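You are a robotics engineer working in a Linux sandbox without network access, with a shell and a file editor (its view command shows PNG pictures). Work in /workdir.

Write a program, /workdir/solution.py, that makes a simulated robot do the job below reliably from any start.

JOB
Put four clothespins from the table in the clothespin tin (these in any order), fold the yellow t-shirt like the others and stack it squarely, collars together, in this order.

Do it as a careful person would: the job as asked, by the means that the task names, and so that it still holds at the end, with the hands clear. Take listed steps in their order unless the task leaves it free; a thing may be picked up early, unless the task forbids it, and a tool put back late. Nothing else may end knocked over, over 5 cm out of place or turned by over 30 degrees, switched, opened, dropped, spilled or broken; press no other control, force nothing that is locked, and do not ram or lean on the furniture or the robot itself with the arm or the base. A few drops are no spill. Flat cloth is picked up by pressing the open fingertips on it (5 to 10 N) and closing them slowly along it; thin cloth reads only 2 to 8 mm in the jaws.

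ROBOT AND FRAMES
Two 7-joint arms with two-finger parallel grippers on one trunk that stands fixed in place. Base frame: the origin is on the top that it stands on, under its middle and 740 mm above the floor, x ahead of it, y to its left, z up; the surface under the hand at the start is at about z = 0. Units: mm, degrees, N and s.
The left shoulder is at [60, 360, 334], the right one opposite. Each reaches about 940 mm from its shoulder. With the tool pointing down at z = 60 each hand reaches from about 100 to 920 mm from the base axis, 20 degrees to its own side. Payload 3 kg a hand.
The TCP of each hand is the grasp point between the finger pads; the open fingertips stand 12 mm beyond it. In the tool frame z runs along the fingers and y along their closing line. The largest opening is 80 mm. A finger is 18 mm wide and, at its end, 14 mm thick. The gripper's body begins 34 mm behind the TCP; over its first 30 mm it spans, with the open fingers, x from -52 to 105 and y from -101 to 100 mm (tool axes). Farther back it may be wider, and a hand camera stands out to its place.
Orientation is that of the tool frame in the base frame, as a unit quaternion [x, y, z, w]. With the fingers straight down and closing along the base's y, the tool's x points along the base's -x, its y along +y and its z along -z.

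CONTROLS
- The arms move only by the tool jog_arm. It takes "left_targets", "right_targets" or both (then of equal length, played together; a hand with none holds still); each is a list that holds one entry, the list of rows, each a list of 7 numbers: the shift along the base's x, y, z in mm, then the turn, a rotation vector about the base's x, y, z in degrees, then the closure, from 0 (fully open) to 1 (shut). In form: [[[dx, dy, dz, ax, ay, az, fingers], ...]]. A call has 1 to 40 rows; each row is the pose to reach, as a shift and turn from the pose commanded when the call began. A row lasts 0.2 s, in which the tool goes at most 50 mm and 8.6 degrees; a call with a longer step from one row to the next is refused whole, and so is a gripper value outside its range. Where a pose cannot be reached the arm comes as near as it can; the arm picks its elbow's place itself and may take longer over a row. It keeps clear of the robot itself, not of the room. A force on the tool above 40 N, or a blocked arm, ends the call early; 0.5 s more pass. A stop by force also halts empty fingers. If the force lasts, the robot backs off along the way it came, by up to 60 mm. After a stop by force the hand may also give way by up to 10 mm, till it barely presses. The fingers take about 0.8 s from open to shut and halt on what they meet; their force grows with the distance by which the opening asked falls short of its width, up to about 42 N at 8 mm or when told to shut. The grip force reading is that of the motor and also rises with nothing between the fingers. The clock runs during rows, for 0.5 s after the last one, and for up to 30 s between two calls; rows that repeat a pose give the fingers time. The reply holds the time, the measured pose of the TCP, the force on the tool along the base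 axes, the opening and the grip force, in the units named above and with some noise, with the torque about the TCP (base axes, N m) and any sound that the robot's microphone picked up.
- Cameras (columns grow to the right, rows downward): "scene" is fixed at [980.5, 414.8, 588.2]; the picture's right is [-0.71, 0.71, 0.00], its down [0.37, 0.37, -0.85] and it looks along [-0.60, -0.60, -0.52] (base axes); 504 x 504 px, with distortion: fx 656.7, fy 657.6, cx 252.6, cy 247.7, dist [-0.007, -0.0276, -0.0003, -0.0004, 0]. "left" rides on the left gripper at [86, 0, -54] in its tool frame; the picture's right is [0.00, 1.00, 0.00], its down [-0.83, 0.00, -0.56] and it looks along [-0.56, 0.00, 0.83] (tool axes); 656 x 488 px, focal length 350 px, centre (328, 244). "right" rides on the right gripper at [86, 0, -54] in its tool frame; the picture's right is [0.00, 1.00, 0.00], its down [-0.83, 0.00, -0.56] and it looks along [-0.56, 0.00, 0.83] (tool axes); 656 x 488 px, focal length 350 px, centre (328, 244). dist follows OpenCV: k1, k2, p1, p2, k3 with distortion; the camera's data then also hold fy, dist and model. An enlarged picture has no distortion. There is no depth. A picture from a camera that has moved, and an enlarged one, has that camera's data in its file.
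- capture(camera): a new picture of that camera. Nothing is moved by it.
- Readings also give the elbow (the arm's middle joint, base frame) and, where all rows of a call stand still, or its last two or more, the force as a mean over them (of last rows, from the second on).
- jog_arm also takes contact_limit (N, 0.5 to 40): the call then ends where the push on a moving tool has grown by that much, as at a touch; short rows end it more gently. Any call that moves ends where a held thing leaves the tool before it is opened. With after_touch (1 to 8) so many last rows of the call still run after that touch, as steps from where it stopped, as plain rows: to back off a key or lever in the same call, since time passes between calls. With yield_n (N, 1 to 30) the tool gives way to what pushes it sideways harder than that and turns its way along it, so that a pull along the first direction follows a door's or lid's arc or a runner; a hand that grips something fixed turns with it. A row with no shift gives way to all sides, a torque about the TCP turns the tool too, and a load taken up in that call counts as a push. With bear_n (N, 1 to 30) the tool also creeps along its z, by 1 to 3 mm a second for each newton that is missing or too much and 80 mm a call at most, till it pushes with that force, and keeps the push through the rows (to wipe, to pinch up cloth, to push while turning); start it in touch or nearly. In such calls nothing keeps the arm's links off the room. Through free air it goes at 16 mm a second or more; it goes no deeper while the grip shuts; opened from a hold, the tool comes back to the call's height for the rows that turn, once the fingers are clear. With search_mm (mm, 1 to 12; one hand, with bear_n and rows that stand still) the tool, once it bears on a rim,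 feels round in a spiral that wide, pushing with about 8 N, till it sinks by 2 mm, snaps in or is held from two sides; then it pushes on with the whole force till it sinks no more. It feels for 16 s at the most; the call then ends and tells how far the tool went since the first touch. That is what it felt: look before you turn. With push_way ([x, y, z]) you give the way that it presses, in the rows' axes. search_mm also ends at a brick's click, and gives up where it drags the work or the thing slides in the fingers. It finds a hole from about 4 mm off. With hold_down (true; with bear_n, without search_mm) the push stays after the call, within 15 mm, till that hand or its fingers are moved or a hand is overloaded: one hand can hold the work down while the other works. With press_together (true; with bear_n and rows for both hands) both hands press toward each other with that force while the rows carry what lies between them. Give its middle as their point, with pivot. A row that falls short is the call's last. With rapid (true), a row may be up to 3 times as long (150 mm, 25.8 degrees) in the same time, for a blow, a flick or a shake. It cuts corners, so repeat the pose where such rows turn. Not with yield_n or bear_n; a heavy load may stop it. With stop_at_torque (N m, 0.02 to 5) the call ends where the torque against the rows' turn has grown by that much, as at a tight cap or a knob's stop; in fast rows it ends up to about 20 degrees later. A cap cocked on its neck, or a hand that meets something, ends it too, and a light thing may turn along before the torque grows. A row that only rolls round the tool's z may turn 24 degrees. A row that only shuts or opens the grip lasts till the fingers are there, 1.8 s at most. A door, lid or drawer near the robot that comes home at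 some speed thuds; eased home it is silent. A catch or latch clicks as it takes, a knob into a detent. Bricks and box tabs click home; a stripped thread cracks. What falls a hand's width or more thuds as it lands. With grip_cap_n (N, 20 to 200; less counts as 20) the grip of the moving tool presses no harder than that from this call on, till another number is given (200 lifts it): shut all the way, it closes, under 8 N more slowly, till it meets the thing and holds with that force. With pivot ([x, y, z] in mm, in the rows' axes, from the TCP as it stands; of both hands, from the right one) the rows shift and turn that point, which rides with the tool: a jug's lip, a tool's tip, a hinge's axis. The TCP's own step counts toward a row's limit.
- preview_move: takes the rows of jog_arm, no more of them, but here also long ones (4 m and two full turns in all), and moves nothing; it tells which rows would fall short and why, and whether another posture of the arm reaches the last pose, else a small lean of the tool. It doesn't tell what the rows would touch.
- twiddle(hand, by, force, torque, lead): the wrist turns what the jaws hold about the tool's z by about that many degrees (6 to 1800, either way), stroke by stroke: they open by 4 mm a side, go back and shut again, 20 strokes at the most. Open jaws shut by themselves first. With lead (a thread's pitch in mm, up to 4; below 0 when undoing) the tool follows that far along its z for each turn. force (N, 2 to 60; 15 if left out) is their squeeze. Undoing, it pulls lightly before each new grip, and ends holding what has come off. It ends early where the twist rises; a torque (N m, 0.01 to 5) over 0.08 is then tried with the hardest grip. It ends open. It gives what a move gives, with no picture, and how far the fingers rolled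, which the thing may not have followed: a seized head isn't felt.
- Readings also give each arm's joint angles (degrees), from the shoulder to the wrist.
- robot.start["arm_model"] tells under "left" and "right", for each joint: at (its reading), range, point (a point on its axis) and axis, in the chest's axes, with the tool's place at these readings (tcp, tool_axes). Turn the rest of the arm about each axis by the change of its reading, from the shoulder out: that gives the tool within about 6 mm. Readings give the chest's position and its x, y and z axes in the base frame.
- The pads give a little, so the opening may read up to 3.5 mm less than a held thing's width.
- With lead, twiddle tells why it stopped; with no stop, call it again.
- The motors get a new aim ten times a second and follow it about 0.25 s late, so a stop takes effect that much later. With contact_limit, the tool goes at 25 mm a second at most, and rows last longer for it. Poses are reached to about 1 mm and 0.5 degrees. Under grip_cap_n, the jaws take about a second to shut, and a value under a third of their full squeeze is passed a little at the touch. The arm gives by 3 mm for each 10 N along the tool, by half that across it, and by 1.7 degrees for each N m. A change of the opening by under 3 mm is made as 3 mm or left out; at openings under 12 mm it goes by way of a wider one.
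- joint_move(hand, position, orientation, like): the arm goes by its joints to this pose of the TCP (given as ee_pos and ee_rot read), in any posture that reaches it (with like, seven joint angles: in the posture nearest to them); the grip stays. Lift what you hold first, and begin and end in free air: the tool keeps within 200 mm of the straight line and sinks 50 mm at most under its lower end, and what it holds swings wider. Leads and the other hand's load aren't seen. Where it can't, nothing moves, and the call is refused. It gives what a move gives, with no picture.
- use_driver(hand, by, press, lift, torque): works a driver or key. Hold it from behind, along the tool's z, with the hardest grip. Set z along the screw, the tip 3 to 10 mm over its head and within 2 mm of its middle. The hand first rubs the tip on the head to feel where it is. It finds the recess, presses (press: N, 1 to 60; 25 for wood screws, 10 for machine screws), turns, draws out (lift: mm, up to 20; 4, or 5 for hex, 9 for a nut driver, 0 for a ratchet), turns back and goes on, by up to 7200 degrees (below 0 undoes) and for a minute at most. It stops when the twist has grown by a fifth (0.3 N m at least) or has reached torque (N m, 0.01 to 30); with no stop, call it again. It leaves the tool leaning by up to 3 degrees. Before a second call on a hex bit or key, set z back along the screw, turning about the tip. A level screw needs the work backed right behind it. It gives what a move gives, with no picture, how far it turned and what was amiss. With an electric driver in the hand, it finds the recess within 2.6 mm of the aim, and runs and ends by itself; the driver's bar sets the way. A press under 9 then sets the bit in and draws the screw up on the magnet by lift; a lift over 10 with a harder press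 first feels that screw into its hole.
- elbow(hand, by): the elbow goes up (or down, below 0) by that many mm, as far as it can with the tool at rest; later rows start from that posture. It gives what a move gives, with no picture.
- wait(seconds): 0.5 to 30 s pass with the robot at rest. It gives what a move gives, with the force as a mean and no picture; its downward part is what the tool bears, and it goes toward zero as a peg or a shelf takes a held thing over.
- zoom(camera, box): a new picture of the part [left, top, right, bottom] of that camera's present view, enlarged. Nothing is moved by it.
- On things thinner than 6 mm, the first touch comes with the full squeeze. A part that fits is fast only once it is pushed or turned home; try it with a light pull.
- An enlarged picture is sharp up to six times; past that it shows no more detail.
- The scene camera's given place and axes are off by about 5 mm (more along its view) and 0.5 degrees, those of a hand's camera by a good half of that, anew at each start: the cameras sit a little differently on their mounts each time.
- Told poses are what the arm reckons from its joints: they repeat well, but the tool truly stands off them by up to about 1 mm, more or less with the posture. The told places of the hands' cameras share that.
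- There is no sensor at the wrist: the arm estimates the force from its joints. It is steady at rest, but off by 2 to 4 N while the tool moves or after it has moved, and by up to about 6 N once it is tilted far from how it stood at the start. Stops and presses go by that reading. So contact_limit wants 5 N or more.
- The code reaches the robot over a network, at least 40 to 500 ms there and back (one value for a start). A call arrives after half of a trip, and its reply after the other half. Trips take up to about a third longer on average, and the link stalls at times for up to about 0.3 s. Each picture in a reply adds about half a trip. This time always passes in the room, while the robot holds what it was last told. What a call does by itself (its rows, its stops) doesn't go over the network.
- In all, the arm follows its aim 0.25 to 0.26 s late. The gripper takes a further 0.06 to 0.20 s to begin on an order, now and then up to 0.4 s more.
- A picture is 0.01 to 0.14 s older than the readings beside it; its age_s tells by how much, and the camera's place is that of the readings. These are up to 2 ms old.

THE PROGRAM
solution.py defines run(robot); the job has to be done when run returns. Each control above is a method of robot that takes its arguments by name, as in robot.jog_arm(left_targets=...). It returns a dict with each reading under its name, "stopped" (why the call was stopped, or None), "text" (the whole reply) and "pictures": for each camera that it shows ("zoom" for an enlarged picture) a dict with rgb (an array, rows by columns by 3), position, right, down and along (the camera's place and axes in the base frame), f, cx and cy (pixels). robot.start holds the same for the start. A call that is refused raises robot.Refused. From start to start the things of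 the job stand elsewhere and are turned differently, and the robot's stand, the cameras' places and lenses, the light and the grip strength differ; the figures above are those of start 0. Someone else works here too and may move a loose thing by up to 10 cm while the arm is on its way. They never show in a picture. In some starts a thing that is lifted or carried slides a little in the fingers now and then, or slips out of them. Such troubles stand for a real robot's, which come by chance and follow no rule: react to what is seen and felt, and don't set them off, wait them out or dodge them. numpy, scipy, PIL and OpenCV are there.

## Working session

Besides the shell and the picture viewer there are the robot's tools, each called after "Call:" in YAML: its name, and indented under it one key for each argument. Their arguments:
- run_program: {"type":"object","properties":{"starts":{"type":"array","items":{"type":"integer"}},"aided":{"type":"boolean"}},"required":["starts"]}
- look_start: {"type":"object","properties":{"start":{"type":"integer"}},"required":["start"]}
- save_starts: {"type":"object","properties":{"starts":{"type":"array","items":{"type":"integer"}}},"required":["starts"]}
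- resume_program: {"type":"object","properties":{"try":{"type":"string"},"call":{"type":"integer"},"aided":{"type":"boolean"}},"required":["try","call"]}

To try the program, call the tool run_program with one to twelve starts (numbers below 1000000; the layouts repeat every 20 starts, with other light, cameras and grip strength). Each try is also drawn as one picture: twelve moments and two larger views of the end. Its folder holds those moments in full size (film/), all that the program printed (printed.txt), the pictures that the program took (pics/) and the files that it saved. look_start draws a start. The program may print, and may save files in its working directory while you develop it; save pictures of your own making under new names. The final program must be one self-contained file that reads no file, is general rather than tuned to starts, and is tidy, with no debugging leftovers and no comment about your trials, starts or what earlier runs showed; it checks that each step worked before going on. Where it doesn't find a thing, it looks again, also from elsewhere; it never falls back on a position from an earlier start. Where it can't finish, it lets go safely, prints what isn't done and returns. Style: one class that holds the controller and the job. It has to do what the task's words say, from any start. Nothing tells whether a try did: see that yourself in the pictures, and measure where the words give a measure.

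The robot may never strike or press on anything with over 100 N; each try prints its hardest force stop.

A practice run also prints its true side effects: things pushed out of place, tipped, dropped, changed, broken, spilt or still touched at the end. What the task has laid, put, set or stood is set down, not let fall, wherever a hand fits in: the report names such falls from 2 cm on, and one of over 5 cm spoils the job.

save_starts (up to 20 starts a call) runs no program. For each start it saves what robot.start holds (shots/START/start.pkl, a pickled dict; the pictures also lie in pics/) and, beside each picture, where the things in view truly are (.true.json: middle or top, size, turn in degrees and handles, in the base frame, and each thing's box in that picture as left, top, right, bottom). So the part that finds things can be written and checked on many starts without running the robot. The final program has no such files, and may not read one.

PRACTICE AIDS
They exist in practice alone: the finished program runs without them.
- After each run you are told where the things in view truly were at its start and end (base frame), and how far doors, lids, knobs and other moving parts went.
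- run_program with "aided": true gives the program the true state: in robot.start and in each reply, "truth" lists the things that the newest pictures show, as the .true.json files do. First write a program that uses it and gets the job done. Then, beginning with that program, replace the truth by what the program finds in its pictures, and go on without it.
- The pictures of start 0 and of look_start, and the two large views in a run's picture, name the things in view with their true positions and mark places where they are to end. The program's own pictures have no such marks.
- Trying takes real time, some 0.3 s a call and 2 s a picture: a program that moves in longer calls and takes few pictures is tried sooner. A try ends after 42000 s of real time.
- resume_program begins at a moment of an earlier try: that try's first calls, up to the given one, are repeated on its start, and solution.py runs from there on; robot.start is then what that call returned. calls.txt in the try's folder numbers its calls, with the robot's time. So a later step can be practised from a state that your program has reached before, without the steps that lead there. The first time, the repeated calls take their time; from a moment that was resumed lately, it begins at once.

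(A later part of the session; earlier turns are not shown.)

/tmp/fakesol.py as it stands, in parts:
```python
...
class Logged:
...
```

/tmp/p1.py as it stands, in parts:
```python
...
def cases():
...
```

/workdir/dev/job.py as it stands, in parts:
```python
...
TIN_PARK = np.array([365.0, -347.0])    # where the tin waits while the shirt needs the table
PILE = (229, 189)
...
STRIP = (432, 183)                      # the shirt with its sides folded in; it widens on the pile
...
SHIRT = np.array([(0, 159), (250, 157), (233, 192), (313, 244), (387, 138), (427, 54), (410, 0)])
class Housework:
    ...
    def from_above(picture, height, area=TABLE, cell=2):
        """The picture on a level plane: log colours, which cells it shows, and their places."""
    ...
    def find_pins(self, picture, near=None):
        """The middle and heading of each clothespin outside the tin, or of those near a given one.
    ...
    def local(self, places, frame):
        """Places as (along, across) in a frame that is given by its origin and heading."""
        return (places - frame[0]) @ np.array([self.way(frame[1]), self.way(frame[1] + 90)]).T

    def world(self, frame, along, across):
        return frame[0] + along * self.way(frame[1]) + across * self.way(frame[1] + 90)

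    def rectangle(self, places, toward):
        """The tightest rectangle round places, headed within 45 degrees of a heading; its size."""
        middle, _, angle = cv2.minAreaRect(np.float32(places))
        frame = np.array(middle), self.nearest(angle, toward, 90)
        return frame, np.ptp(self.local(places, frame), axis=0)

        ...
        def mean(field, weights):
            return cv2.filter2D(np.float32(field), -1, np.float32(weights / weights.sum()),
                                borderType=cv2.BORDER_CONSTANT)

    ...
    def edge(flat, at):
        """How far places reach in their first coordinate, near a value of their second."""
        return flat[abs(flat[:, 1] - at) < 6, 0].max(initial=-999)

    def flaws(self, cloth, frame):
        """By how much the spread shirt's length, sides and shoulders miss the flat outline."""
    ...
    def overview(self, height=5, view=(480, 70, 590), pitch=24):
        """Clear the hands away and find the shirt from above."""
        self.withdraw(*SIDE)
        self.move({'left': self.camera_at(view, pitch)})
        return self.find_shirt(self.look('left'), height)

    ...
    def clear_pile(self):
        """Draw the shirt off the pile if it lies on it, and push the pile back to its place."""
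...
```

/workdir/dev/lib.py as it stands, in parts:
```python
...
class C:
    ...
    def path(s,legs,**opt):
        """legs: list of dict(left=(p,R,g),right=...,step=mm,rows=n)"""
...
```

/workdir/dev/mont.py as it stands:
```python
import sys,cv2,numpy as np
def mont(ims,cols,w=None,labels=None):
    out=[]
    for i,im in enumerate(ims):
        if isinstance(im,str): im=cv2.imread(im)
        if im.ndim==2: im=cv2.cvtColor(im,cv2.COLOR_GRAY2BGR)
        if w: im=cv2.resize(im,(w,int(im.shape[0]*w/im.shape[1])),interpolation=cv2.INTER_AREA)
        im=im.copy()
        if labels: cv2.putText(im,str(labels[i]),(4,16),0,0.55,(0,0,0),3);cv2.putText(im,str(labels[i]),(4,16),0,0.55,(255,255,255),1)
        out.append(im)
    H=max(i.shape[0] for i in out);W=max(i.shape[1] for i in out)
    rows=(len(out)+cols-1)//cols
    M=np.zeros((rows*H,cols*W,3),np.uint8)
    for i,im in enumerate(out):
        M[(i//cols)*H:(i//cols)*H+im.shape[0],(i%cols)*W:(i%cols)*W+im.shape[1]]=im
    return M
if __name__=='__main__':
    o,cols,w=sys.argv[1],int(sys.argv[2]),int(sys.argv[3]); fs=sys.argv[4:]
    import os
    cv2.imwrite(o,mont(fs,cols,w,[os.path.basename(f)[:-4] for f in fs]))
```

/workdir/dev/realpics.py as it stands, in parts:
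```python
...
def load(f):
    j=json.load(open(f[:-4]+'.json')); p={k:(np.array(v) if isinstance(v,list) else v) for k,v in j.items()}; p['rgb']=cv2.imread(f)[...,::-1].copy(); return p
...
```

```bash
cd /workdir; sed -n 740,1020p dev/job.py
```

```text
    def lay(self, span, *path):
        """Take what both hands hold through poses (x, y, height, heading) and let it go."""
        self.move(*(self.pair(span, *pose) for pose in path))
        self.release(*SIDE)

    # ------------------------------------------------------------------ spreading the shirt

    def lay_strip(self, hand):
        """Hang the shirt from one hand and lay it out across the table, the other hand looking."""
        side, other = SIDE[hand], OTHER[hand]
        self.move({hand: self.above(hand, 200, pitch=None), other: self.aside(other, 90)},
                  {hand: dict(at=(560, -side * 235, 530), yaw=-side * 90),
                   other: dict(at=(470, -side * 520, 270))},
                  {hand: dict(at=(560, side * 20, 275))},
                  {hand: dict(at=(560, side * 280, 26)),
                   other: dict(at=(560, -side * 220, 400), yaw=side * 90, pitch=0)})
        self.check_hold(hand)
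        return self.find_shirt(self.look(other))[0]

    def hold_longest(self, cloth):
        """Take the lowest point in turns, until the hands hold the shirt's far-apart ends."""
        hand, other = 'left', 'right'
        if len(cloth) * 4 < 45e3:
            self.move({hand: dict(at=(*cloth.mean(0), 170), yaw=0, pitch=0, opening=50)},
                      {hand: self.above(hand, 75)}, {hand: dict(opening=0)})
        if not 0.5 < self.width(hand) < 35 or self.aim[hand]['opening']:
            self.move({hand: self.above(hand, max(self.place(hand)[2], 170), opening=40)})
            self.pinch({hand: (self.tip(cloth, 90), -90, 0)})
        for turn in range(4):
            self.check_hold(hand)
            cloth = self.lay_strip(hand)
            for inset in (20, 32):
                outward = 90 * SIDE[other]
                if self.pinch({other: (self.tip(cloth, outward, inset), -outward, 0)}):
                    break
            else:
                break
            if turn and self.held_line()[1] > 450 - 20 * turn:
                return
            self.release(hand)
            hand, other = other, hand
        raise RuntimeError('the ends of the shirt were not found')

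    def open_up(self, cloth):
        """Lay the shirt out by its longest diagonal, then by one end and a third corner."""
        self.hold_longest(cloth)
        span = self.hang(330, self.held_line()[1] + 30)
        self.lay(span, (230, 0, 360), (310, 0, 280), (620, 0, 70), (680, 0, 22))
        cloth = self.overview()[0]
        third = self.tip(cloth, 180)
        end = max(self.tip(cloth, 70), self.tip(cloth, -70), key=lambda end: abs(end[1] - third[1]))
        self.take(third, end)
        span = self.hang(370, min(490, self.held_line()[1] + 50))
        self.lay(span, (250, 0, 400), (310, 0, 320), (610, 0, 70), (670, 0, 22))

    def lay_by_hem(self, cloth, frame, face_up):
        """Take the hem's corners and draw the shirt onto the table, face down and hem near.

        Where that would leave it face up, it is set down sideways and the hands change corners.
        """
        hem = cloth[self.local(cloth, frame)[:, 0] < 130]
        self.take(*(self.tip(hem, frame[1] + 135 * side, 22) for side in (1, -1)))
        _, span, heading = self.held_line()
        span = self.hang(430, 330 if span < 275 else 0)
        if (self.way(frame[1]) @ self.way(heading - 90) > 0) == face_up:
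            self.lay(span, (470, -20, 430, 135), (480, -110, 380, 170), (480, -120, 200, 170),
                     (480, 50, 22, 170))
            cloth = self.overview()[0]
            reach = cloth @ self.way(80)
            hem = cloth[reach > reach.max() - 90]
            self.take(*(self.tip(hem, heading, 22) for heading in (35, 125)), slant=(1, 0))
            span = self.hang(430, 330 if self.held_line()[1] < 275 else 0)
        self.lay(span, (770, 0, 460), (765, 0, 350), (410, 0, 70), (295, 0, 22))

    def lay_by_shoulders(self, frame, short):
        """Take the shoulders and lay the shirt down again, so that its hem can fall open."""
        self.take(*(self.world(frame, SHIRT[4, 0] - short - 16, 128 * side) for side in (1, -1)))
        span = self.hang(400, 0)
        self.lay(span, (215, 0, 400), (275, 0, 320), (580, 0, 70), (640, 0, 22))

    def spread(self):
        """Work on the shirt until it lies flat and face down; gives its places and its frame."""
        tries = 0
        while self.now['clock'] < PATIENCE:
            try:
                cloth, face_up = self.overview()
                frame, rating = self.find_hem(cloth)
                short, sides, top = self.flaws(cloth, frame)
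                in_place = abs(frame[0] - (275, 0)).max() < 45 and abs(frame[1]) < 15
                squared = in_place and rating > 0.85 and not face_up and top < 16
                if squared and short < 22 + 8 * tries and sides < 14 + 3 * tries:
                    return cloth, self.middle_line(cloth, frame)
                tries = tries + 1 if rating > 0.58 and tries < 4 else 0
                if not tries:
                    self.open_up(cloth)
                elif squared:
                    self.lay_by_shoulders(frame, short)
                else:
                    self.lay_by_hem(cloth, frame, face_up)
            except self.errors as trouble:
                print('Spreading the shirt:', trouble)
                self.let_go()
        raise RuntimeError('the shirt could not be spread out')

    # ------------------------------------------------------------------ folding and stacking

    def fold_over(self, creases, inward, height, rise, stroke):
        """Take what each hand holds along an arc to its mirror place over a crease, and let it go."""
        def arc(hand, angle):
            start = self.place(hand)
            radius = (creases[hand] - start[:2]) @ inward
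            return start + (*(inward * radius * (1 - np.cos(angle))),
                            (height - start[2]) * angle / np.pi + rise * radius * np.sin(angle))

        self.move(*({hand: dict(at=arc(hand, angle)) for hand in SIDE}
                    for angle in np.linspace(0, np.pi, 9)[1:]), step=36)
        self.check_hold(*SIDE)
        self.release(*SIDE, stroke=stroke * inward)

    def fold_side(self, cloth, frame, hand, crease):
        """Fold the sleeve and hem corner on a hand's side over a line this far from the middle."""
        side = SIDE[hand]
        flat = self.local(cloth, frame) * (1, side)
        inward = self.way(frame[1] - 90 * side)
        for inset in (8, 16, 24):
            grips = {hand: self.tip(flat[abs(flat[:, 0] - 310) < 60], 90, inset + 8),
                     OTHER[hand]: (22, self.edge(flat[:, ::-1], 22) - inset)}
            if self.pinch({each: (self.world(frame, along, side * across), frame[1], 0)
                           for each, (along, across) in grips.items()}, opening=30, toward=inward):
                creases = {hand: self.world(frame, 0, side * (crease + 4)),
                           OTHER[hand]: self.world(frame, 0, side * (crease - 4))}
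                return self.fold_over(creases, inward, height=26, rise=0.7, stroke=35)
        raise RuntimeError('the fingers missed the side of the shirt')

    def fold_sides(self):
        """Spread the shirt on the cleared table and fold both sides in, to the width of the others."""
        if self.pile_home:
            self.clear_pile()
        cloth, frame = self.spread()
        self.fold_side(cloth, frame, 'left', STRIP[1] / 2)
        cloth = self.overview(8)[0]
        flat = self.local(cloth, frame)[:, ::-1]
        reach = np.array([self.edge(flat, along) for along in range(30, 371, 20)])
        if abs(reach - STRIP[1] / 2).max() > 25:
            return False
        self.fold_side(cloth, frame, 'right', STRIP[1] - np.median(reach))
        return True

    def take_end(self, cloth, heading, depth, height):
        """Gather the corners of the end from which the cloth runs along a heading, this deep."""
        frame = np.zeros(2), heading
        flat = self.local(cloth, frame)
        middle = np.median(flat[flat[:, 0] < flat[:, 0].min() + 100, 1])
        ends = [-self.edge(flat * (-1, 1), middle + 66 * side) for side in (1, -1)]
        for depth in (depth, depth + 6, depth + 14):
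            spots = [self.world(frame, end + depth / 2 - 4, middle + 73 * side)
                     for end, side in zip(ends, (1, -1))]
            if self.pinch_pair(*sorted(spots, key=lambda spot: -spot[1]), height=height,
                               opening=depth + 8, toward=self.way(heading)):
                return depth
        raise RuntimeError('the fingers missed the end of the shirt')

    def fold_down(self):
        """Roll the collar over onto the hem, so low that the sleeves cannot swing out."""
        cloth, face_up = self.overview(8)
        frame, size = self.rectangle(cloth, 0)
        if face_up or (abs(size - STRIP) > (35, 24)).any() or len(cloth) * 4 < 0.86 * size.prod():
            return False
        depth = self.take_end(cloth, frame[1] + 180, 40, 5)
        crease = self.world(frame, size[0] / 2 - PILE[0] - 2 - depth / 2, 0)
        self.fold_over(dict.fromkeys(SIDE, crease), -self.way(frame[1]), height=34, rise=0.36,
                       stroke=depth + 6)
        return True

    def neat(self, cloth, face_up):
        """Whether the shirt lies front up with the size of the others and nothing sticking out."""
        frame, size = self.rectangle(cloth, 180)
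        flat = self.local(cloth, frame)[:, ::-1]
        sides = np.array([[self.edge(flat * (side, 1), along) for along in range(-90, 71, 8)]
                          for side in (1, -1)])
        return (face_up and abs(size - PILE).max() < 23 and len(cloth) * 4 > 0.84 * size.prod()
                and (sides.max(1) - np.median(sides, 1)).max() < 12)

    def slide_on_pile(self):
        """Push the pile behind the folded shirt, take that by its fold and draw it up onto the pile."""
        for pile_in_line in (False, True):
            cloth, face_up = self.overview(15, (400, 70, 540))
            frame, size = self.rectangle(cloth, 180)
            behind = self.world(frame, -(size[0] + PILE[0]) / 2 - 50, 0)
            if not self.neat(cloth, face_up) or size[1] > PILE[1] + 19 or behind[0] > 680:
                return False
            if not pile_in_line:
                self.move_pile(behind, frame[1])
        self.take_end(cloth, frame[1], 26, 10)
        grips = {hand: self.local(self.place(hand)[:2], frame) for hand in SIDE}
        self.move({hand: self.above(hand, 55) for hand in SIDE},
                  *({hand: dict(at=(*self.world(self.pile, along + ahead, across), PILE_HEIGHT + above),
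                                yaw=self.aim[hand]['yaw'] + self.pile[1] - frame[1], pitch=None)
                     for hand, (along, across) in grips.items()}
                    for ahead, above in ((204, 72), (54, 70), (9, 45), (-6, 28))), step=22)
        self.check_hold(*SIDE)
        self.release(*SIDE)
        return True

    def stacked(self):
        """Whether the shirt lies neatly on the pile and along its edges."""
        cloth, face_up = self.overview(PILE_HEIGHT + 15, (565, 70, 480), 16)
        top = self.rectangle(cloth, self.pile[1])[0]
        self.pile_under_shirt = self.local(self.pile[0], top), self.pile[1] - top[1]
        flat = self.local(cloth, self.pile)
        misses = flat.max(0) - np.divide(PILE, 2), flat.min(0) + np.divide(PILE, 2)
        return self.neat(cloth, face_up) and np.abs(misses).max() < 22

    def clear_pile(self):
        """Draw the shirt off the pile if it lies on it, and push the pile back to its place."""
        self.pile_under_shirt = None
        for _ in range(3):
            cloth = self.overview(PILE_HEIGHT)[0]
            if self.within(cloth, self.pile, PILE, 0).sum() < 200:
                return self.move_pile(*self.pile_home)
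            spot = self.tip(cloth, 0, 35)
            if self.pinch({'left': (spot, -90, 0)}, height=PILE_HEIGHT + 10):
                self.move({'left': dict(at=(*spot, 330), pitch=None)}, {'left': dict(at=(330, 0, 330))},
                          {'left': dict(at=(330, 0, 30))})
                self.release('left')
        raise RuntimeError('the shirt could not be taken off the pile')

    def stack_shirt(self):
        """Fold the shirt and stack it.

        Each step looks at the shirt and tells whether it lay as it should; if not, the work begins
        anew.  A step that only met with a mishap is tried again.
        """
        if np.linalg.norm(self.tin[0] - TIN_PARK) > 20:
            self.slide_tin(TIN_PARK, 0)
        steps = self.fold_sides, self.fold_down, self.slide_on_pile, self.stacked
        done = 0
        while done < len(steps):
            try:
                done = done + 1 if steps[done]() else 0
                if not done:
                    print('The shirt does not lie as it should; folding it anew.')
            except self.errors as trouble:
                if self.now['clock'] > PATIENCE:
                    raise
                print('Folding the shirt:', trouble)
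                self.let_go()

    # ------------------------------------------------------------------ the job

    def attempt(self, undone, step, *arguments):
        """Do a step; where it fails, let go and say what is not done."""
        try:
            step(*arguments)
            return True
        except self.errors as trouble:
            print('Not done: %s (%s).' % (undone, trouble))
        try:
            self.let_go()
        except self.errors as trouble:
            print('The hands could not be taken clear (%s).' % trouble)
        return False

    def run(self):
        if self.attempt('the clothespins, and the shirt after them', self.fill_tin):
            self.attempt('folding and stacking the shirt', self.stack_shirt)
            if self.pile_home:
                self.attempt('putting the pile back', self.move_pile, *self.pile_home)
            if self.tin_home:
                self.attempt('putting the tin back', self.slide_tin, *self.tin_home)
            self.attempt('taking the hands clear', self.withdraw, *SIDE)


def run(robot):
    Housework(robot).run()
```

```bash
cd /workdir; cat dev/tail.py; echo -------; cat dev/exp9.py; echo -------; cat dev/exp10.py; echo ------; cat dev/runfake.py; cat dev/exp3.py
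```

```text
# ======================= development tail =======================
import time, sys
np.set_printoptions(precision=0, suppress=True, linewidth=220)


class Logged:
    def __init__(s, r, quiet=False):
        s.r = r; s.start = r.start; s.Refused = r.Refused; s.n = 0; s.truth = s.old = None; s.quiet = quiet; s.t0 = time.time()

    def __getattr__(s, name):
        def call(**kw):
            t = time.time(); out = getattr(s.r, name)(**kw); s.n += 1
            f = sys._getframe(1); who = []
            while f and len(who) < 2:
                if f.f_code.co_name not in ('jog', 'move', 'look', 'call', 'lower'): who.append(f.f_code.co_name)
                f = f.f_back
            line = f"#{s.n} {who[0]} {name} real{time.time()-t:.0f} "
            for o in out.get('truth', []):
                if o['name'] == 'yellow t-shirt':
                    s.truth = o
                    if name == 'capture': line += f"own {np.array(o['own_corners']).astype(int).tolist()} neck {o['neck']} open {o['lies_open']} " + str({k: v for k, v in o.items() if k not in ('own_corners', 'neck', 'lies_open', 'name', 'box')}) if o != s.old else ''
                    s.old = o
            if 'clock' in out:
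                hs = [h for h in SIDE if h + '_targets' in kw or kw.get('hand') == h]
                line += f"t={out['clock']} " + (f"{len(kw[hs[0]+'_targets'][0])}r " if name == 'jog_arm' else '') + str({k: v for k, v in kw.items() if 'targets' not in k} or '')
                for h in hs: line += f" {h[0].upper()}{np.array(out[h+'_ee_pos'])} w{out[h+'_grip_width']} F{np.array(out[h+'_wrist_force'])} j{np.array(out[h+'_joint angles'])}"
                line += ' ' + str(out['stopped'] or '') + ' ' + ' | '.join(l for l in out['text'].split('\n') if l and not l.startswith(('left_', 'right_', 'clock', 'chest', 'left joints', 'right joints')))[:400]
            if not s.quiet: print(line, flush=True)
            return out
        return call
-------


class OutOfTime(BaseException):
    pass


class Exp(Housework):
    LIMIT = 950

    def jog(self, rows, **options):
        if self.now['clock'] > self.LIMIT: raise OutOfTime
        return super().jog(rows, **options)

    def find_hem(self, cloth):
        fr, sc = super().find_hem(cloth); print('HEM', fr, round(float(sc), 2), np.round(self.flaws(cloth, fr)), 'area', len(cloth) * 4); return fr, sc

    def find_shirt(self, *a):
        cloth, up = super().find_shirt(*a); fr, size = self.rectangle(cloth, 180)
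        print('SHIRT up', up, 'rect', fr[0], round(float(fr[1])), size, round(len(cloth) * 4 / size.prod(), 2)); return cloth, up

    def look_at_pile(self):
        super().look_at_pile(); print('PILE', self.pile[0], round(float(self.pile[1])))

    def fold_side(self, cloth, frame, hand, crease):
        cloth = super().fold_side(cloth, frame, hand, crease); flat = self.local(cloth, frame)[:, ::-1] * (SIDE[hand], 1)
        print('REACH', round(crease), np.array([self.edge(flat, along) for along in range(30, 371, 20)])); return cloth

    def check_stack(self):
        try: super().check_stack()
        finally: print('STACK', self.pile_under_shirt)

    def run(self, pins=True):
        try:
            if not pins:
                self.tin = TIN_PARK, 0; self.fill_tin = lambda: None; self.slide_tin = lambda *a: None
            super().run(); print('END', self.now['clock'])
        except OutOfTime:
            print('OUT OF TIME')
        except Exception:
            import traceback; traceback.print_exc(file=sys.stdout)


def run(robot):
    Exp(Logged(robot)).run()
-------


class OutOfTime(BaseException):
    pass


class Exp(Housework):
    LIMIT = 800

    def jog(self, rows, **options):
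        if self.now['clock'] > self.LIMIT: raise OutOfTime
        return super().jog(rows, **options)

    def find_hem(self, cloth):
        fr, sc = super().find_hem(cloth); print('HEM', fr, round(float(sc), 2), np.round(self.flaws(cloth, fr)), 'area', len(cloth) * 4); return fr, sc

    def find_shirt(self, *a):
        cloth, up = super().find_shirt(*a); fr, size = self.rectangle(cloth, 180)
        print('SHIRT up', up, 'rect', fr[0], round(float(fr[1])), size, round(len(cloth) * 4 / size.prod(), 2)); return cloth, up

    def look_at_pile(self):
        super().look_at_pile(); print('PILE', self.pile[0], round(float(self.pile[1])))

    def fold_side(self, cloth, frame, hand, crease):
        cloth = super().fold_side(cloth, frame, hand, crease); flat = self.local(cloth, frame)[:, ::-1] * (SIDE[hand], 1)
        print('REACH', round(crease), np.array([self.edge(flat, along) for along in range(30, 371, 20)])); return cloth

    def check_stack(self):
        try: super().check_stack()
        finally: print('STACK', self.pile_under_shirt)

    def run(self, pins=True):
        try:
            if not pins:
                self.tin = TIN_PARK, 0; self.fill_tin = lambda: None; self.slide_tin = lambda *a: None
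            super().run(); print('END', self.now['clock'])
        except OutOfTime:
            print('OUT OF TIME')
        except Exception:
            import traceback; traceback.print_exc(file=sys.stdout)


def run(robot):
    Exp(Logged(robot)).run()


Exp9 = Exp
import inspect, textwrap


class Exp(Exp9):
    def spread(self):
        r = self.robot.r
        U = r.c.UV; r.c.x[:, :2] = self.local(U[:, 1::-1], (0, r.rs.uniform(-5, 5))) + (276, 0); r.c.x[:, 2] = 4.5 - U[:, 2] * 1.6; r.awake = 0.5
        self.count = getattr(self, 'count', 0) + 1
        cloth = self.overview()[0]; return cloth, self.find_hem(cloth)[0]

    exec(textwrap.dedent(inspect.getsource(Housework.fold) if 0 else open('/workdir/dev/job.py').read().split('    def fold(self')[1].split('    def neat')[0].join(['    def fold(self', ''])).replace('raise RuntimeError', 'print').replace('crease = PILE[1] - np.median(reach)', 'pass'))

    def neat(self, cloth, up):
        print('NEAT', super().neat(cloth, up)); return abs(self.rectangle(cloth, 180)[1] - PILE).max() < 45

    def check_stack(self):
        try: super().check_stack()
        except RuntimeError as e:
            print(e)
            if self.count == 1 and self.robot.r.seed % 2: raise
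------
import sys,io,contextlib,traceback,pickle;sys.path.insert(0,'/workdir/dev')
import cv2; cv2.setNumThreads(1)
from fake import *
from mont import mont
from multiprocessing import Pool
src=''.join(open(f'/workdir/dev/{f}.py').read() for f in ('job','tail',sys.argv[1]))
open('/tmp/fakesol.py','w').write(src); G={}; exec(compile(src,'/tmp/fakesol.py','exec'),G)
pins=len(sys.argv)>3
def job(seed):
    r=Fake(seed,pins=pins); o=io.StringIO()
    with contextlib.redirect_stdout(o):
        try: G['Exp'](G['Logged'](r)).run(pins)
        except BaseException: traceback.print_exc(file=o)
    open(f'/tmp/fake{seed}.txt','w').write(o.getvalue()); pickle.dump((r.pics,r.c.x),open(f'/tmp/fake{seed}.pkl','wb'))
    print(f'--- {seed} t={r.t:.0f} cost {r.cost/60:.0f}min\n'+'\n'.join(l for l in o.getvalue().split('\n') if not l.startswith('#')),*[f'{n} {m}' for n,_,m in r.notes],sep='\n',flush=True)
    return [(f'{seed}:{n}',p[:360,:,::-1]) for n,p in r.pics]
with Pool(2) as p: R=sum(p.map(job,eval(sys.argv[2]),1),[])
cv2.imwrite('/tmp/a.png',mont([p for n,p in R],6,320,[n for n,p in R]))


class Exp(Housework):
    def run(self, pins=True):
        global PILE_PARK
        PILE_PARK = 385
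        try:
            self.fill_tin(); home = self.tin; print('home', home)
            self.slide_tin(TIN_PARK, 0); print('parked', self.tin)
            self.withdraw(*SIDE)
            self.now = self.robot.joint_move(hand='right', position=self.now['right_ee_pos'], orientation=self.now['right_ee_rot'], like=list(REST_JOINTS))
            self.look_at_pile(); first = self.pile; goal = self.pile_park(); print('pile', first, 'goal', goal)
            self.push_pile(*goal); self.look_at_pile(); print('pile', self.pile)
            self.push_pile(*first); self.look_at_pile(); print('pile', self.pile)
            self.withdraw('left')
            self.slide_tin(*home); print('back', self.tin)
            self.withdraw(*SIDE)
        except Exception:
            import traceback; traceback.print_exc(file=sys.stdout)


def run(robot):
    Exp(Logged(robot)).run()
```

```bash
cd /workdir; cat > dev/exp9.py <<'EOF'


class OutOfTime(BaseException):
    pass


PATIENCE = 760


class Exp(Housework):
    LIMIT = 900

    def jog(self, rows, **options):
        if self.now['clock'] > self.LIMIT: raise OutOfTime
        return super().jog(rows, **options)

    def find_hem(self, cloth):
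        fr, sc = super().find_hem(cloth); print('HEM', self.robot.n, fr, round(float(sc), 2), np.round(self.flaws(cloth, fr)), 'area', len(cloth) * 4); return fr, sc

    def middle_line(self, cloth, frame):
        fr = super().middle_line(cloth, frame); print('MIDDLE', fr[0], round(float(fr[1]), 1)); return fr

    def find_shirt(self, *a):
        cloth, up = super().find_shirt(*a); fr, size = self.rectangle(cloth, 180)
        print('SHIRT', self.robot.n, 't', self.now['clock'], 'up', up, 'rect', fr[0], round(float(fr[1])), size, round(len(cloth) * 4 / size.prod(), 2)); return cloth, up

    def look_at_pile(self):
        super().look_at_pile(); print('PILE', self.robot.n, self.pile[0], round(float(self.pile[1])))

    def fold_side(self, cloth, frame, hand, crease):
        flat = self.local(cloth, frame)[:, ::-1]
        print('REACH', hand, round(crease), np.array([self.edge(flat, along) for along in range(30, 371, 20)])); return super().fold_side(cloth, frame, hand, crease)

    def neat(self, cloth, up):
        r = super().neat(cloth, up); print('NEAT', r); return r

    def stacked(self):
        r = super().stacked(); print('STACK', r, self.pile_under_shirt); return r

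    def take_pin(self, pin, shift):
        r = super().take_pin(pin, shift); print('PIN', self.robot.n, pin[0], round(float(pin[1])), shift, r); return r

    def run(self, pins=True):
        try:
            if not pins:
                self.tin = TIN_PARK, 0; self.fill_tin = lambda: None; self.slide_tin = lambda *a: None
            super().run(); print('END', self.now['clock'])
        except OutOfTime:
            print('OUT OF TIME')
        except Exception:
            import traceback; traceback.print_exc(file=sys.stdout)


def run(robot):
    Exp(Logged(robot)).run()
EOF
cp dev/exp9.py dev/exp10.py; cat >> dev/exp10.py <<'EOF'


Exp9 = Exp


class Exp(Exp9):
    def spread(self):
        r = self.robot.r
        U = r.c.UV; r.c.x[:, :2] = self.local(U[:, 1::-1], (0, r.rs.uniform(-5, 5))) + (276, 0); r.c.x[:, 2] = 4.5 - U[:, 2] * 1.6; r.awake = 0.5
        self.count = getattr(self, 'count', 0) + 1
        if self.count > 2: raise OutOfTime
        cloth = self.overview()[0]; return cloth, self.middle_line(cloth, self.find_hem(cloth)[0])

    def neat(self, cloth, up):
        super().neat(cloth, up); return abs(self.rectangle(cloth, 180)[1] - PILE).max() < 45
EOF
python3 -m pyflakes dev/job.py 2>/dev/null; python3 -m py_compile dev/job.py && export OMP_NUM_THREADS=1 && rm -f /tmp/a.png && time python3 dev/runfake.py exp10 "[2,3]"
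```

```text
--- 2 t=103 cost 17min
SHIRT 3 t 4.8 up False rect [487.  11.] 183 [424. 477.] 0.7
HEM 3 (array([273.,   1.]), np.float64(3.0)) 1.13 [-1.  3.  4.] area 140628
MIDDLE [273.   0.] 2.9
REACH left 92 [157. 158. 157. 156. 156. 156. 157. 156. 156. 156. 157. 203. 216. 229. 239. 228. 197. 170.]
SHIRT 10 t 23.6 up False rect [486. -71.] 182 [425. 305.] 0.76
REACH right 112 [71. 72. 71. 72. 71. 72. 71. 71. 70. 70. 71. 70. 68. 68. 69. 68. 67. 68.]
SHIRT 17 t 41.2 up False rect [484. -32.] 182 [420. 229.] 0.86
The shirt does not lie as it should; folding it anew.
SHIRT 20 t 46.6 up False rect [488.   4.] 181 [423. 476.] 0.7
HEM 20 (array([273.,  -1.]), np.float64(2.0)) 1.12 [-1.  3.  6.] area 140624
MIDDLE [273.   0.] 1.1
REACH left 92 [157. 157. 157. 156. 156. 156. 157. 157. 156. 156. 156. 203. 217. 228. 238. 226. 197. 171.]
SHIRT 27 t 65.4 up False rect [487. -76.] 181 [419. 311.] 0.76
REACH right 110 [71. 73. 74. 74. 76. 75. 73. 73. 74. 74. 74. 73. 73. 73. 72. 72. 73. 73.]
SHIRT 34 t 83.0 up False rect [483.  -7.] 181 [420. 183.] 0.91
SHIRT 41 t 102.6 up True rect [288. -35.] 178 [262. 221.] 0.87
NEAT False
The shirt does not lie as it should; folding it anew.
OUT OF TIME

14 gap 30 [298. -63.  72.] [582.   6.  72.]
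15 gap 25 [314. -42. 124.] [575. -42. 124.]
31 gap 25 [296. -77. 111.] [583. -16. 111.]
--- 3 t=123 cost 21min
SHIRT 3 t 4.8 up False rect [487.  14.] 184 [424. 477.] 0.69
HEM 3 (array([273.,  -1.]), np.float64(4.0)) 1.13 [-1.  2.  4.] area 140608
MIDDLE [273.  -0.] 3.9
REACH left 92 [156. 157. 156. 157. 156. 156. 157. 155. 156. 155. 157. 203. 214. 229. 238. 227. 197. 172.]
SHIRT 10 t 23.6 up False rect [490. -65.] 184 [422. 318.] 0.76
REACH right 105 [73. 73. 74. 75. 77. 78. 78. 77. 78. 80. 79. 79. 78. 79. 79. 78. 79. 78.]
SHIRT 17 t 41.4 up False rect [483.  18.] 185 [423. 181.] 0.94
SHIRT 24 t 60.8 up True rect [286.  -6.] 180 [252. 240.] 0.79
NEAT False
The shirt does not lie as it should; folding it anew.
SHIRT 27 t 66.0 up False rect [487. -10.] 177 [424. 479.] 0.69
HEM 27 (array([273.,  -0.]), np.float64(-3.0)) 1.13 [-1.  3.  4.] area 140612
MIDDLE [273.   1.] -2.8
REACH left 92 [155. 156. 157. 156. 157. 156. 155. 156. 157. 156. 155. 202. 215. 228. 239. 228. 199. 168.]
SHIRT 34 t 85.0 up False rect [481. -90.] 178 [420. 318.] 0.76
REACH right 107 [69. 72. 73. 74. 75. 76. 75. 76. 77. 76. 77. 76. 77. 78. 77. 78. 79. 78.]
SHIRT 41 t 102.8 up False rect [485.  -8.] 178 [419. 194.] 0.9
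SHIRT 48 t 122.4 up True rect [284. -11.] 180 [248. 282.] 0.81
NEAT False
The shirt does not lie as it should; folding it anew.
OUT OF TIME

14 gap 28 [298. -48.  72.] [580.  27.  72.]
15 gap 24 [314. -29. 124.] [572. -23. 124.]
31 gap 25 [583. -33. 111.] [297.  38. 111.]
real	0m32.186s
user	0m56.932s
sys	0m0.313s
```

```bash
cd /workdir; cp dev/exp9.py dev/exp10.py; cat >> dev/exp10.py <<'EOF'


Exp9 = Exp


class Exp(Exp9):
    def fold_sides(self):
        if self.pile_home: self.clear_pile()
        self.count = getattr(self, 'count', 0) + 1
        if self.count > 2: raise OutOfTime
        return True

    def fold_down(self):
        r = self.robot.r
        U = r.c.UV; u, v, z = U[:, 0].copy(), U[:, 1].copy(), 4.5 - U[:, 2] * 1.6
        for s, h in ((1, 12), (-1, 17)):
            m = u * s > 92; u[m] = s * 184 - u[m]; z[m] = h - z[m]
            m = u * s < -85; m &= U[:, 0] * s > 92; u[m] = -s * 85
        m = v > 212; v[m] = 424 - v[m]; z[m] = 36 - z[m]
        r.c.x[:, :2] = self.local(np.c_[v, u], (0, r.rs.uniform(-5, 5))) + (200, 0); r.c.x[:, 2] = z; r.awake = 1.5
        return True

    def stacked(self):
        return super().stacked() and (self.count > 1 or self.robot.r.seed % 2 == 0)
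EOF
export OMP_NUM_THREADS=1 && rm -f /tmp/a.png && time python3 dev/runfake.py exp10 "[2,3]"
```

```text
--- 3 t=10 cost 2min
SHIRT 3 t 4.6 up True rect [305.   7.] 185 [201. 180.] 0.95
NEAT False
The shirt does not lie as it should; folding it anew.
SHIRT 6 t 9.6 up True rect [304.  -6.] 177 [202. 181.] 0.94
NEAT False
The shirt does not lie as it should; folding it anew.
OUT OF TIME

--- 2 t=10 cost 2min
SHIRT 3 t 4.6 up True rect [303.   5.] 183 [202. 178.] 0.95
NEAT False
The shirt does not lie as it should; folding it anew.
SHIRT 6 t 9.6 up True rect [304.   6.] 184 [202. 179.] 0.95
NEAT False
The shirt does not lie as it should; folding it anew.
OUT OF TIME

real	0m6.316s
user	0m10.891s
sys	0m0.220s
```

```bash
cd /workdir; sed -i 's/m = v > 212; v\[m\] = 424 - v\[m\]/m = v > 205; v[m] = 402 - v[m]/' dev/exp10.py; export OMP_NUM_THREADS=1 && rm -f /tmp/a.png && time python3 dev/runfake.py exp10 "[2,3]"
```

```text
--- 3 t=10 cost 2min
SHIRT 3 t 4.6 up True rect [291.   6.] 185 [205. 182.] 0.92
NEAT False
The shirt does not lie as it should; folding it anew.
SHIRT 6 t 9.6 up True rect [292.  -4.] 177 [203. 184.] 0.91
NEAT False
The shirt does not lie as it should; folding it anew.
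OUT OF TIME

--- 2 t=10 cost 2min
SHIRT 3 t 4.6 up True rect [293.   8.] 183 [204. 183.] 0.92
NEAT False
The shirt does not lie as it should; folding it anew.
SHIRT 6 t 9.6 up True rect [293.   9.] 184 [203. 183.] 0.93
NEAT False
The shirt does not lie as it should; folding it anew.
OUT OF TIME

real	0m6.443s
user	0m10.977s
sys	0m0.199s
```

```bash
cd /workdir; sed -i 's/m = v > 205; v\[m\] = 402 - v\[m\]/m = v > 228; v[m] = 440 - v[m]/' dev/exp10.py; export OMP_NUM_THREADS=1 && rm -f /tmp/a.png && time python3 dev/runfake.py exp10 "[2,3]"
```

```text
--- 2 t=124 cost 16min
SHIRT 3 t 4.6 up True rect [309.   4.] 182 [215. 181.] 0.93
NEAT True
PILE 5 [525. 510.] 171
PILE 12 [583.  11.] 182
SHIRT 15 t 46.3 up True rect [309.   4.] 182 [215. 181.] 0.93
NEAT True
SHIRT 22 t 66.3 up True rect [586.  10.] 182 [216. 185.] 0.92
NEAT True
STACK True (array([ 3., -2.]), np.float64(0.08841943740844727))
SHIRT 24 t 67.6 up True rect [585.  10.] 182 [214. 185.] 0.92
PILE 24 [582.  11.] 182
SHIRT 33 t 97.4 up True rect [548. 241.] 193 [215. 186.] 0.91
PILE 33 [545. 242.] 193
SHIRT 40 t 121.2 up True rect [531. 508.] 172 [215. 186.] 0.91
PILE 40 [528. 510.] 172
END 123.9

--- 3 t=288 cost 38min
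SHIRT 3 t 4.6 up True rect [310.   4.] 183 [211. 180.] 0.94
NEAT True
PILE 5 [532. 568.] 204
PILE 12 [576.  16.] 182
SHIRT 15 t 52.3 up True rect [310.   4.] 183 [211. 180.] 0.94
NEAT True
SHIRT 22 t 72.1 up True rect [576.  14.] 182 [216. 181.] 0.93
NEAT True
STACK True (array([ 0., -2.]), np.float64(0.3329355716705322))
The shirt does not lie as it should; folding it anew.
SHIRT 25 t 77.5 up True rect [578.  14.] 184 [226. 186.] 0.92
SHIRT 32 t 97.3 up True rect [345.   1.] 173 [194. 166.] 0.91
PILE 34 [576.  16.] 183
PILE 43 [579. 237.] 179
PILE 50 [527. 566.] 204
SHIRT 53 t 163.6 up True rect [309.   8.] 183 [212. 185.] 0.93
NEAT True
PILE 55 [528. 565.] 204
PILE 62 [575.  22.] 183
SHIRT 65 t 208.1 up True rect [309.   8.] 183 [212. 185.] 0.93
NEAT True
SHIRT 72 t 227.9 up True rect [576.  22.] 181 [212. 182.] 0.93
NEAT True
STACK True (array([ 1., -1.]), np.float64(2.612611949443817))
SHIRT 74 t 229.2 up True rect [576.  22.] 181 [213. 181.] 0.94
PILE 74 [575.  22.] 184
SHIRT 83 t 259.4 up True rect [577. 244.] 179 [214. 182.] 0.93
PILE 83 [577. 245.] 182
SHIRT 90 t 285.0 up True rect [528. 567.] 198 [214. 184.] 0.92
PILE 90 [527. 568.] 201
END 287.7

real	0m31.102s
user	0m40.622s
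sys	0m0.275s
```

```bash
cd /workdir; cat /tmp/f1.py; echo ----; cat /tmp/p1.py; echo ---; cat /tmp/p2.py; echo; cat dev/realpics.py; cat dev/sheet.py
```

```text
import sys,re,glob,cv2,numpy as np,pickle;sys.path.insert(0,'/workdir/dev')
from sheet import pics
from realpics import load
from mont import mont
np.set_printoptions(precision=0,suppress=True,linewidth=200)
G={};exec(open('/workdir/dev/job.py').read(),G);H=G['Housework'];SHIRT=G['SHIRT']
h=H.__new__(H);h.tin=(np.array([365.,-347]),0)
out=[]
for run in sorted(glob.glob('/workdir/runs/01[23]_*')):
    name=run.split('/')[-1]; L=open(run+'/printed.txt').read().split('\n'); P=dict(pics(name)); shift=H.finger_offset(load(run+'/pics/000_left.png'))
    caps=[]
    for l in L:
        if l.startswith('#') and 'capture' in l: caps.append(int(l.split()[0][1:]))
        if l.startswith('REACH'):
            out.append([name,caps[-2],caps[-1],shift,P])
res=[]
for a,b in zip(out,out[1:]):
    if a[0]==b[0] and a[2]==b[1]:
        name,P=a[0],a[4]; ns=sorted(P); seq=[a[1],a[2],b[2]]+ns[ns.index(b[2])+1:][:1]; ps=[]
        for n in seq:
            p=load(P[n]); p['position']=p['position']-p['right']*a[3]; ps.append(p)
        res.append((name[9:]+'#%d'%a[1],ps))
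pickle.dump(res,open('/tmp/folds.pkl','wb'))
ims=[];lab=[]
for name,ps in res:
    cloth=h.find_shirt(ps[0])[0]; fr,_=h.find_hem(cloth); flat=h.local(cloth,fr)
    ac=np.arange(-120,121,4); top=np.array([h.edge(flat,a) for a in ac])
    def mis(d):
        r=top-np.interp(abs(ac-d),*SHIRT[:2:-1].T[::-1]); c=np.polyfit(ac,r,1); return np.abs(r-np.polyval(c,ac)).mean(),d,c[0]*57
    print(name,fr,'collar',np.round(min(map(mis,range(-40,41,2))),1),'sides',np.array([[h.edge(flat[:,::-1]*(s,1),al) for al in (30,100,170,210)] for s in (1,-1)]).tolist().__repr__()[:0],np.array([(h.edge(flat[:,::-1],al)-h.edge(flat[:,::-1]*(-1,1),al))/2 for al in (30,100,170,210)]))
    for k,z in ((0,5),(2,8),(3,15)):
        if k<len(ps):
            c=h.from_above(ps[k],z,(200,740,-260,260) if k==0 else (200,740,-150,150),2)[0]; ims.append(np.uint8(np.clip(np.exp(c)-6,0,255))[...,::-1])
    ims[-3:]=[np.hstack(ims[-3:])]; lab.append(name)
cv2.imwrite('/tmp/a.png',mont(ims,4,480,lab))
----
import sys,re,glob,cv2,numpy as np,pickle;sys.path.insert(0,'/workdir/dev')
from sheet import pics
from realpics import load
from mont import mont
G={};exec(open('/workdir/dev/job.py').read(),G);H=G['Housework']
def cases():
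    out=[]
    for run in sorted(glob.glob('/workdir/runs/009_*')+glob.glob('/workdir/runs/01[23]_*')):
        name=run.split('/')[-1]; L=[l for l in open(run+'/printed.txt') if l.startswith('#')]; P=dict(pics(name))
        shift=H.finger_offset(load(run+'/pics/000_right.png'))
        for i,l in enumerate(L):
            if 'take_pin capture' in l:
                n=int(l.split()[0][1:]); p=load(P[n]); p['position']=p['position']-p['right']*shift
                at=np.array([float(v) for v in re.search(r' R\[([^\]]*)',L[i-1]).group(1).split()])
                yaw=np.degrees(np.arctan2(p['right'][1],p['right'][0]))-90
                out.append((name+'#%d'%n,p,at[:2],yaw))
    return out
if __name__=='__main__':
    h=H.__new__(H); h.tin=(np.array([0.,900]),0); ims=[];lab=[]
    keep={}
    fb=h.find_boxes
    def spy(field,*a):
        r=fb(field,*a); keep['f']=field; keep['s']=r[0].copy(); return r
    h.find_boxes=spy
    res=[]
    for name,p,at,yaw in cases():
        f=h.find_pins(p,h.around(at,90),1,yaw+np.arange(-10,11,2.0))
        s=keep['s'][70:110,70:110].max(); f=[n for n in f if h.within(n[0],(at,yaw),(70,28),0)]
        res.append((s,name,h.local(f[0][0],(at,yaw)) if f else None,f[0][1]-yaw if f else None,keep['f'],np.uint8(np.clip(np.exp(h.from_above(p,11,h.around(at,90),1)[0])-6,0,255))[...,::-1]))
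    res.sort(key=lambda r:r[0])
    print(len(res),np.round([r[0] for r in res],2))
    ok=np.array([[*r[2],r[3]] for r in res if r[2] is not None]); print('offset mean',ok.mean(0),'sd',ok.std(0),'max',abs(ok).max(0))
    for r in res[:16]: ims+= [r[5],np.uint8(r[4]*255)]; lab+=[r[1][9:],'%.2f'%r[0]]
    cv2.imwrite('/tmp/a.png',mont(ims,8,230,lab))
---
import sys,re,glob,cv2,numpy as np;sys.path.insert(0,'/workdir/dev')
from sheet import pics
from realpics import load
from mont import mont
def mk(f):
    G={};exec(open(f).read(),G);H=G['Housework'];h=H.__new__(H);h.tin=None
    fb=h.find_boxes
    def spy(field,*a):
        r=fb(field,*a); h.sc=r[0].copy(); h.fld=field; return r
    h.find_boxes=spy; return h
old,new=mk('/workdir/dev/job_v4.py'),mk('/workdir/dev/job.py')
files=[f for f in sorted(glob.glob('/workdir/runs/007_*/pics/002_right.png'))]
for run in sorted(glob.glob('/workdir/runs/009_*')+glob.glob('/workdir/runs/01[23]_*')):
    P=dict(pics(run.split('/')[-1])); ns=[int(l.split()[0][1:]) for l in open(run+'/printed.txt') if 'survey_pins capture' in l]
    files+=[P[ns[0]],P[ns[-1]]]
for f in files:
    p=load(f); o=[]
    for h in (old,new):
        h.tin=None; h.tin=h.find_tin(p); pins=h.find_pins(p)
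        o.append(' '.join('%.2f%s'%(h.sc[int((a[0]-130)/2),int((a[1]+404)/2)],'H' if a[1]>0 else '') for a,_ in pins))
    print(f[14:].replace('/pics',''),'|',o[0].ljust(26),'|',o[1])

import sys,json,glob,pickle,cv2,numpy as np;sys.path.insert(0,'/workdir/dev')
def load(f):
    j=json.load(open(f[:-4]+'.json')); p={k:(np.array(v) if isinstance(v,list) else v) for k,v in j.items()}; p['rgb']=cv2.imread(f)[...,::-1].copy(); return p
class R:
    def __init__(s,k=0): s.start=pickle.load(open(f'/workdir/shots/{k}/start.pkl','rb'))
"""python3 dev/sheet.py run first last [cols]: left/right pictures of a run, numbered like printed.txt"""
import sys,glob,re,cv2,os;sys.path.insert(0,'/workdir/dev')
from mont import mont
def pics(run):
    fs=[f for f in sorted(glob.glob(f'/workdir/runs/{run}/pics/*.png')) if '/000_' not in f]
    ns=[int(l.split()[0][1:]) for l in open(f'/workdir/runs/{run}/printed.txt') if l.startswith('#') and l.split()[2] in('capture','zoom')]
    return list(zip(ns,fs))
if __name__=='__main__':
    out=[]
    for a in sys.argv[2:]:
        run,lo,hi=a.split(':'); run=glob.glob(f'/workdir/runs/*_start{run}')[-1].split('/')[-1]
        out+=[(f'{run[9:]}#{n}',cv2.imread(f)[:340,110:550]) for n,f in pics(run) if int(lo)<=n<=int(hi)]
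    c=int(sys.argv[1]); cv2.imwrite('/tmp/a.png',mont([p for n,p in out],c,1920//c,[n for n,p in out]))
```

```bash
cd /workdir; cat > /tmp/f3.py <<'EOF'
import sys,pickle,cv2,numpy as np;sys.path.insert(0,'/workdir/dev')
from mont import mont
np.set_printoptions(precision=0,suppress=True,linewidth=200)
G={};exec(open('/workdir/dev/job.py').read(),G);H=G['Housework'];SHIRT=G['SHIRT'];STRIP=G['STRIP']
h=H.__new__(H);h.tin=(np.array([365.,-347]),0)
ims=[];lab=[]
for name,ps in pickle.load(open('/tmp/folds.pkl','rb')):
    cloth=h.find_shirt(ps[0])[0]; fr,sc=h.find_hem(cloth); ml=h.middle_line(cloth,fr)
    c2,up=h.find_shirt(ps[2],8); f2,size=h.rectangle(c2,0)
    ok=not (up or (abs(size-STRIP)>(35,24)).any() or len(c2)*4<0.86*size.prod())
    s=''
    if len(ps)>3:
        c3,up3=h.find_shirt(ps[3],15); f3,s3=h.rectangle(c3,180); s=f'packet {s3} {len(c3)*4/s3.prod():.2f} up {up3} neat {h.neat(c3,up3)}'
    print(name,'hem',fr[0],'%.1f'%fr[1],'mid',ml[0],'%.1f'%ml[1],'| strip',size,'%.2f'%(len(c2)*4/size.prod()),'%.1f'%f2[1],up,ok,'|',s)
    A=(200,740,-260,260); im=np.uint8(np.clip(np.exp(h.from_above(ps[0],5,A,1)[0])-6,0,255))[...,::-1].copy()
    P=lambda p:(int(p[1]-A[2]),int(p[0]-A[0]))
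    for f,col in ((fr,(255,0,0)),(ml,(0,0,255))): cv2.line(im,P(h.world(f,0,0)),P(h.world(f,440,0)),col,1)
    ims.append(im);lab.append(name)
cv2.imwrite('/tmp/a.png',mont(ims,5,380,lab))
EOF
rm -f /tmp/a.png; python3 /tmp/f3.py
cat > /tmp/p3.py <<'EOF'
import sys; sys.path.insert(0,'/tmp')
from p1 import *
h=H.__new__(H); h.tin=(np.array([0.,900]),0)
res=[]
for name,p,at,yaw in cases():
    f=h.find_pins(p,(at,yaw))
    if not f: print('none',name)
    else: res.append([*h.local(f[0][0],(at,yaw)),f[0][1]-yaw])
res=np.array(res); print(len(res),res.mean(0),res.std(0),abs(res).max(0))
EOF
python3 /tmp/p3.py; python3 /tmp/p2.py | tail -50
```

```text
60#157 hem [286.   8.] 1.0 mid [286.   4.] 1.8 | strip [432. 189.] 0.94 0.7 False True | packet [224. 188.] 0.92 up True neat True
61#98 hem [293.  -5.] 1.0 mid [293.  -1.] 0.4 | strip [437. 196.] 0.94 0.6 True False | packet [222. 214.] 0.89 up False neat False
64#101 hem [290.   1.] 0.0 mid [290.   2.] -0.7 | strip [438. 190.] 0.95 0.0 False True | packet [425. 192.] 0.93 up False neat False
64#175 hem [291.   6.] 2.0 mid [291.   5.] 1.9 | strip [442. 195.] 0.93 2.4 False True | packet [216. 194.] 0.93 up True neat True
67#131 hem [256.   8.] 2.0 mid [256.   3.] 5.7 | strip [434. 201.] 0.93 1.3 False True | packet [230. 206.] 0.92 up True neat True
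69#122 hem [285.  -3.] -1.0 mid [285.  -2.] -1.6 | strip [444. 192.] 0.92 0.0 False True | packet [218. 206.] 0.89 up True neat False
82#179 hem [267.  -2.] 2.0 mid [267.   2.] -1.8 | strip [447. 201.] 0.94 1.6 False True | packet [228. 204.] 0.93 up True neat True
83#114 hem [272.   6.] -3.0 mid [272.   8.] -2.5 | strip [439. 193.] 0.95 -2.3 False True | packet [431. 192.] 0.94 up False neat False
83#180 hem [279.   5.] -1.0 mid [279.   2.] 0.6 | strip [439. 193.] 0.93 0.4 False True | packet [237. 247.] 0.82 up True neat False
83#243 hem [277.   6.] 1.0 mid [277.   4.] 0.9 | strip [442. 193.] 0.93 0.9 False True | packet [425. 194.] 0.92 up False neat False
83#308 hem [277.   1.] 0.0 mid [277.   0.] 0.1 | strip [438. 196.] 0.92 0.0 False True | packet [228. 224.] 0.86 up True neat False
88#220 hem [270.   5.] 2.0 mid [270.   6.] 4.4 | strip [435. 197.] 0.91 0.6 False True | packet [241. 197.] 0.92 up True neat True
93#99 hem [268.  -6.] 2.0 mid [268.  -1.] -1.8 | strip [439. 198.] 0.94 2.3 False True | packet [234. 250.] 0.81 up True neat False
93#210 hem [273.  -9.] 2.0 mid [273.  -5.] -0.2 | strip [442. 202.] 0.91 2.4 False True | packet [225. 215.] 0.92 up True neat False
93#284 hem [272.   2.] 2.0 mid [272.   4.] 2.6 | strip [444. 192.] 0.93 3.0 False True | packet [235. 219.] 0.85 up True neat False
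96#95 hem [263.   3.] 2.0 mid [263.   2.] 1.4 | strip [444. 189.] 0.94 2.4 False True | packet [228. 194.] 0.92 up True neat True
none 009_start44#4
none 009_start44#16
none 009_start44#20
none 009_start44#24
none 009_start44#28
none 009_start44#32
none 009_start44#36
none 009_start44#40
none 009_start44#44
none 009_start44#48
none 009_start44#52
none 009_start44#56
none 009_start44#60
none 012_start64#46
none 013_start83#4
none 013_start83#48
77 [0.75606331 0.36057434 0.07792208] [2.57586179 1.89350691 1.34614634] [8.31947816 7.23881712 2.        ]
007_start24/002_right.png | 0.82 0.77 0.77 0.71        | 0.81 0.78 0.78 0.73
007_start25/002_right.png | 0.81 0.80 0.76 0.74        | 0.80 0.77 0.76 0.75
007_start26/002_right.png | 0.79 0.76 0.74 0.70        | 0.78 0.75 0.73 0.71
007_start27/002_right.png | 0.83 0.73 0.71 0.66        | 0.82 0.71 0.71 0.66
007_start28/002_right.png | 0.81 0.79 0.76 0.75        | 0.79 0.76 0.76 0.74
007_start29/002_right.png | 0.80 0.74 0.69 0.69        | 0.82 0.76 0.71 0.69
007_start30/002_right.png | 0.77 0.75 0.72 0.66        | 0.77 0.76 0.73 0.67
007_start31/002_right.png | 0.81 0.80 0.77 0.73        | 0.81 0.78 0.77 0.74
007_start32/002_right.png | 0.83 0.80 0.76 0.74        | 0.83 0.81 0.76 0.75
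007_start33/002_right.png | 0.78 0.69 0.69 0.65        | 0.79 0.71 0.70 0.64
007_start35/002_right.png | 0.79 0.75 0.73 0.70        | 0.81 0.75 0.73 0.70
007_start38/002_right.png | 0.83 0.82 0.77 0.73        | 0.84 0.82 0.76 0.71
009_start41/002_right.png | 0.81 0.78 0.75 0.72        | 0.79 0.78 0.77 0.72
009_start41/054_right.png |                            | 
009_start42/002_right.png | 0.77 0.76 0.75 0.71        | 0.76 0.76 0.73 0.69
009_start42/055_right.png |                            | 
009_start44/002_right.png | 0.79 0.77 0.74 0.69        | 0.78 0.77 0.76 0.70
009_start44/072_right.png | 0.80 0.75 0.75 0.70        | 0.79 0.75 0.74 0.70
009_start46/002_right.png | 0.80 0.77 0.76 0.73        | 0.82 0.77 0.74 0.73
009_start46/054_right.png |                            | 
009_start47/002_right.png | 0.83 0.77 0.75 0.63        | 0.82 0.79 0.73 0.62
009_start47/054_right.png |                            | 
009_start53/002_right.png | 0.78 0.72 0.70 0.68        | 0.79 0.71 0.71 0.67
009_start53/056_right.png |                            | 
012_start60/002_right.png | 0.80 0.78 0.76 0.75        | 0.80 0.78 0.77 0.77
012_start60/055_right.png |                            | 
012_start61/002_right.png | 0.78 0.70 0.68 0.64        | 0.75 0.72 0.68 0.64
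012_start61/055_right.png |                            | 
012_start64/002_right.png | 0.76 0.76 0.72 0.70        | 0.77 0.76 0.73 0.70
012_start64/060_right.png |                            | 
012_start67/002_right.png | 0.81 0.76 0.75 0.74        | 0.81 0.76 0.75 0.72
012_start67/054_right.png |                            | 
012_start69/002_right.png | 0.81 0.79 0.77 0.75        | 0.82 0.81 0.77 0.76
012_start69/055_right.png |                            | 
012_start72/002_right.png | 0.81 0.75 0.75 0.70        | 0.81 0.76 0.74 0.71
012_start72/055_right.png |                            | 
013_start82/002_right.png | 0.81 0.80 0.79 0.77        | 0.78 0.78 0.77 0.76
013_start82/065_right.png |                            | 
013_start83/002_right.png | 0.78 0.76 0.73 0.70 0.50H  | 0.77 0.75 0.74 0.68
013_start83/061_right.png |                            | 
013_start85/002_right.png | 0.75 0.72 0.70 0.68        | 0.73 0.70 0.70 0.70
013_start85/092_right.png | 0.72 0.68                  | 0.71 0.70
013_start88/002_right.png | 0.80 0.78 0.73 0.73        | 0.78 0.75 0.73 0.71
013_start88/063_right.png |                            | 
013_start93/002_right.png | 0.83 0.80 0.77 0.74        | 0.84 0.80 0.78 0.76
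013_start93/055_right.png |                            | 
013_start96/002_right.png | 0.83 0.82 0.78 0.77        | 0.82 0.81 0.79 0.76
013_start96/054_right.png |                            | 
```

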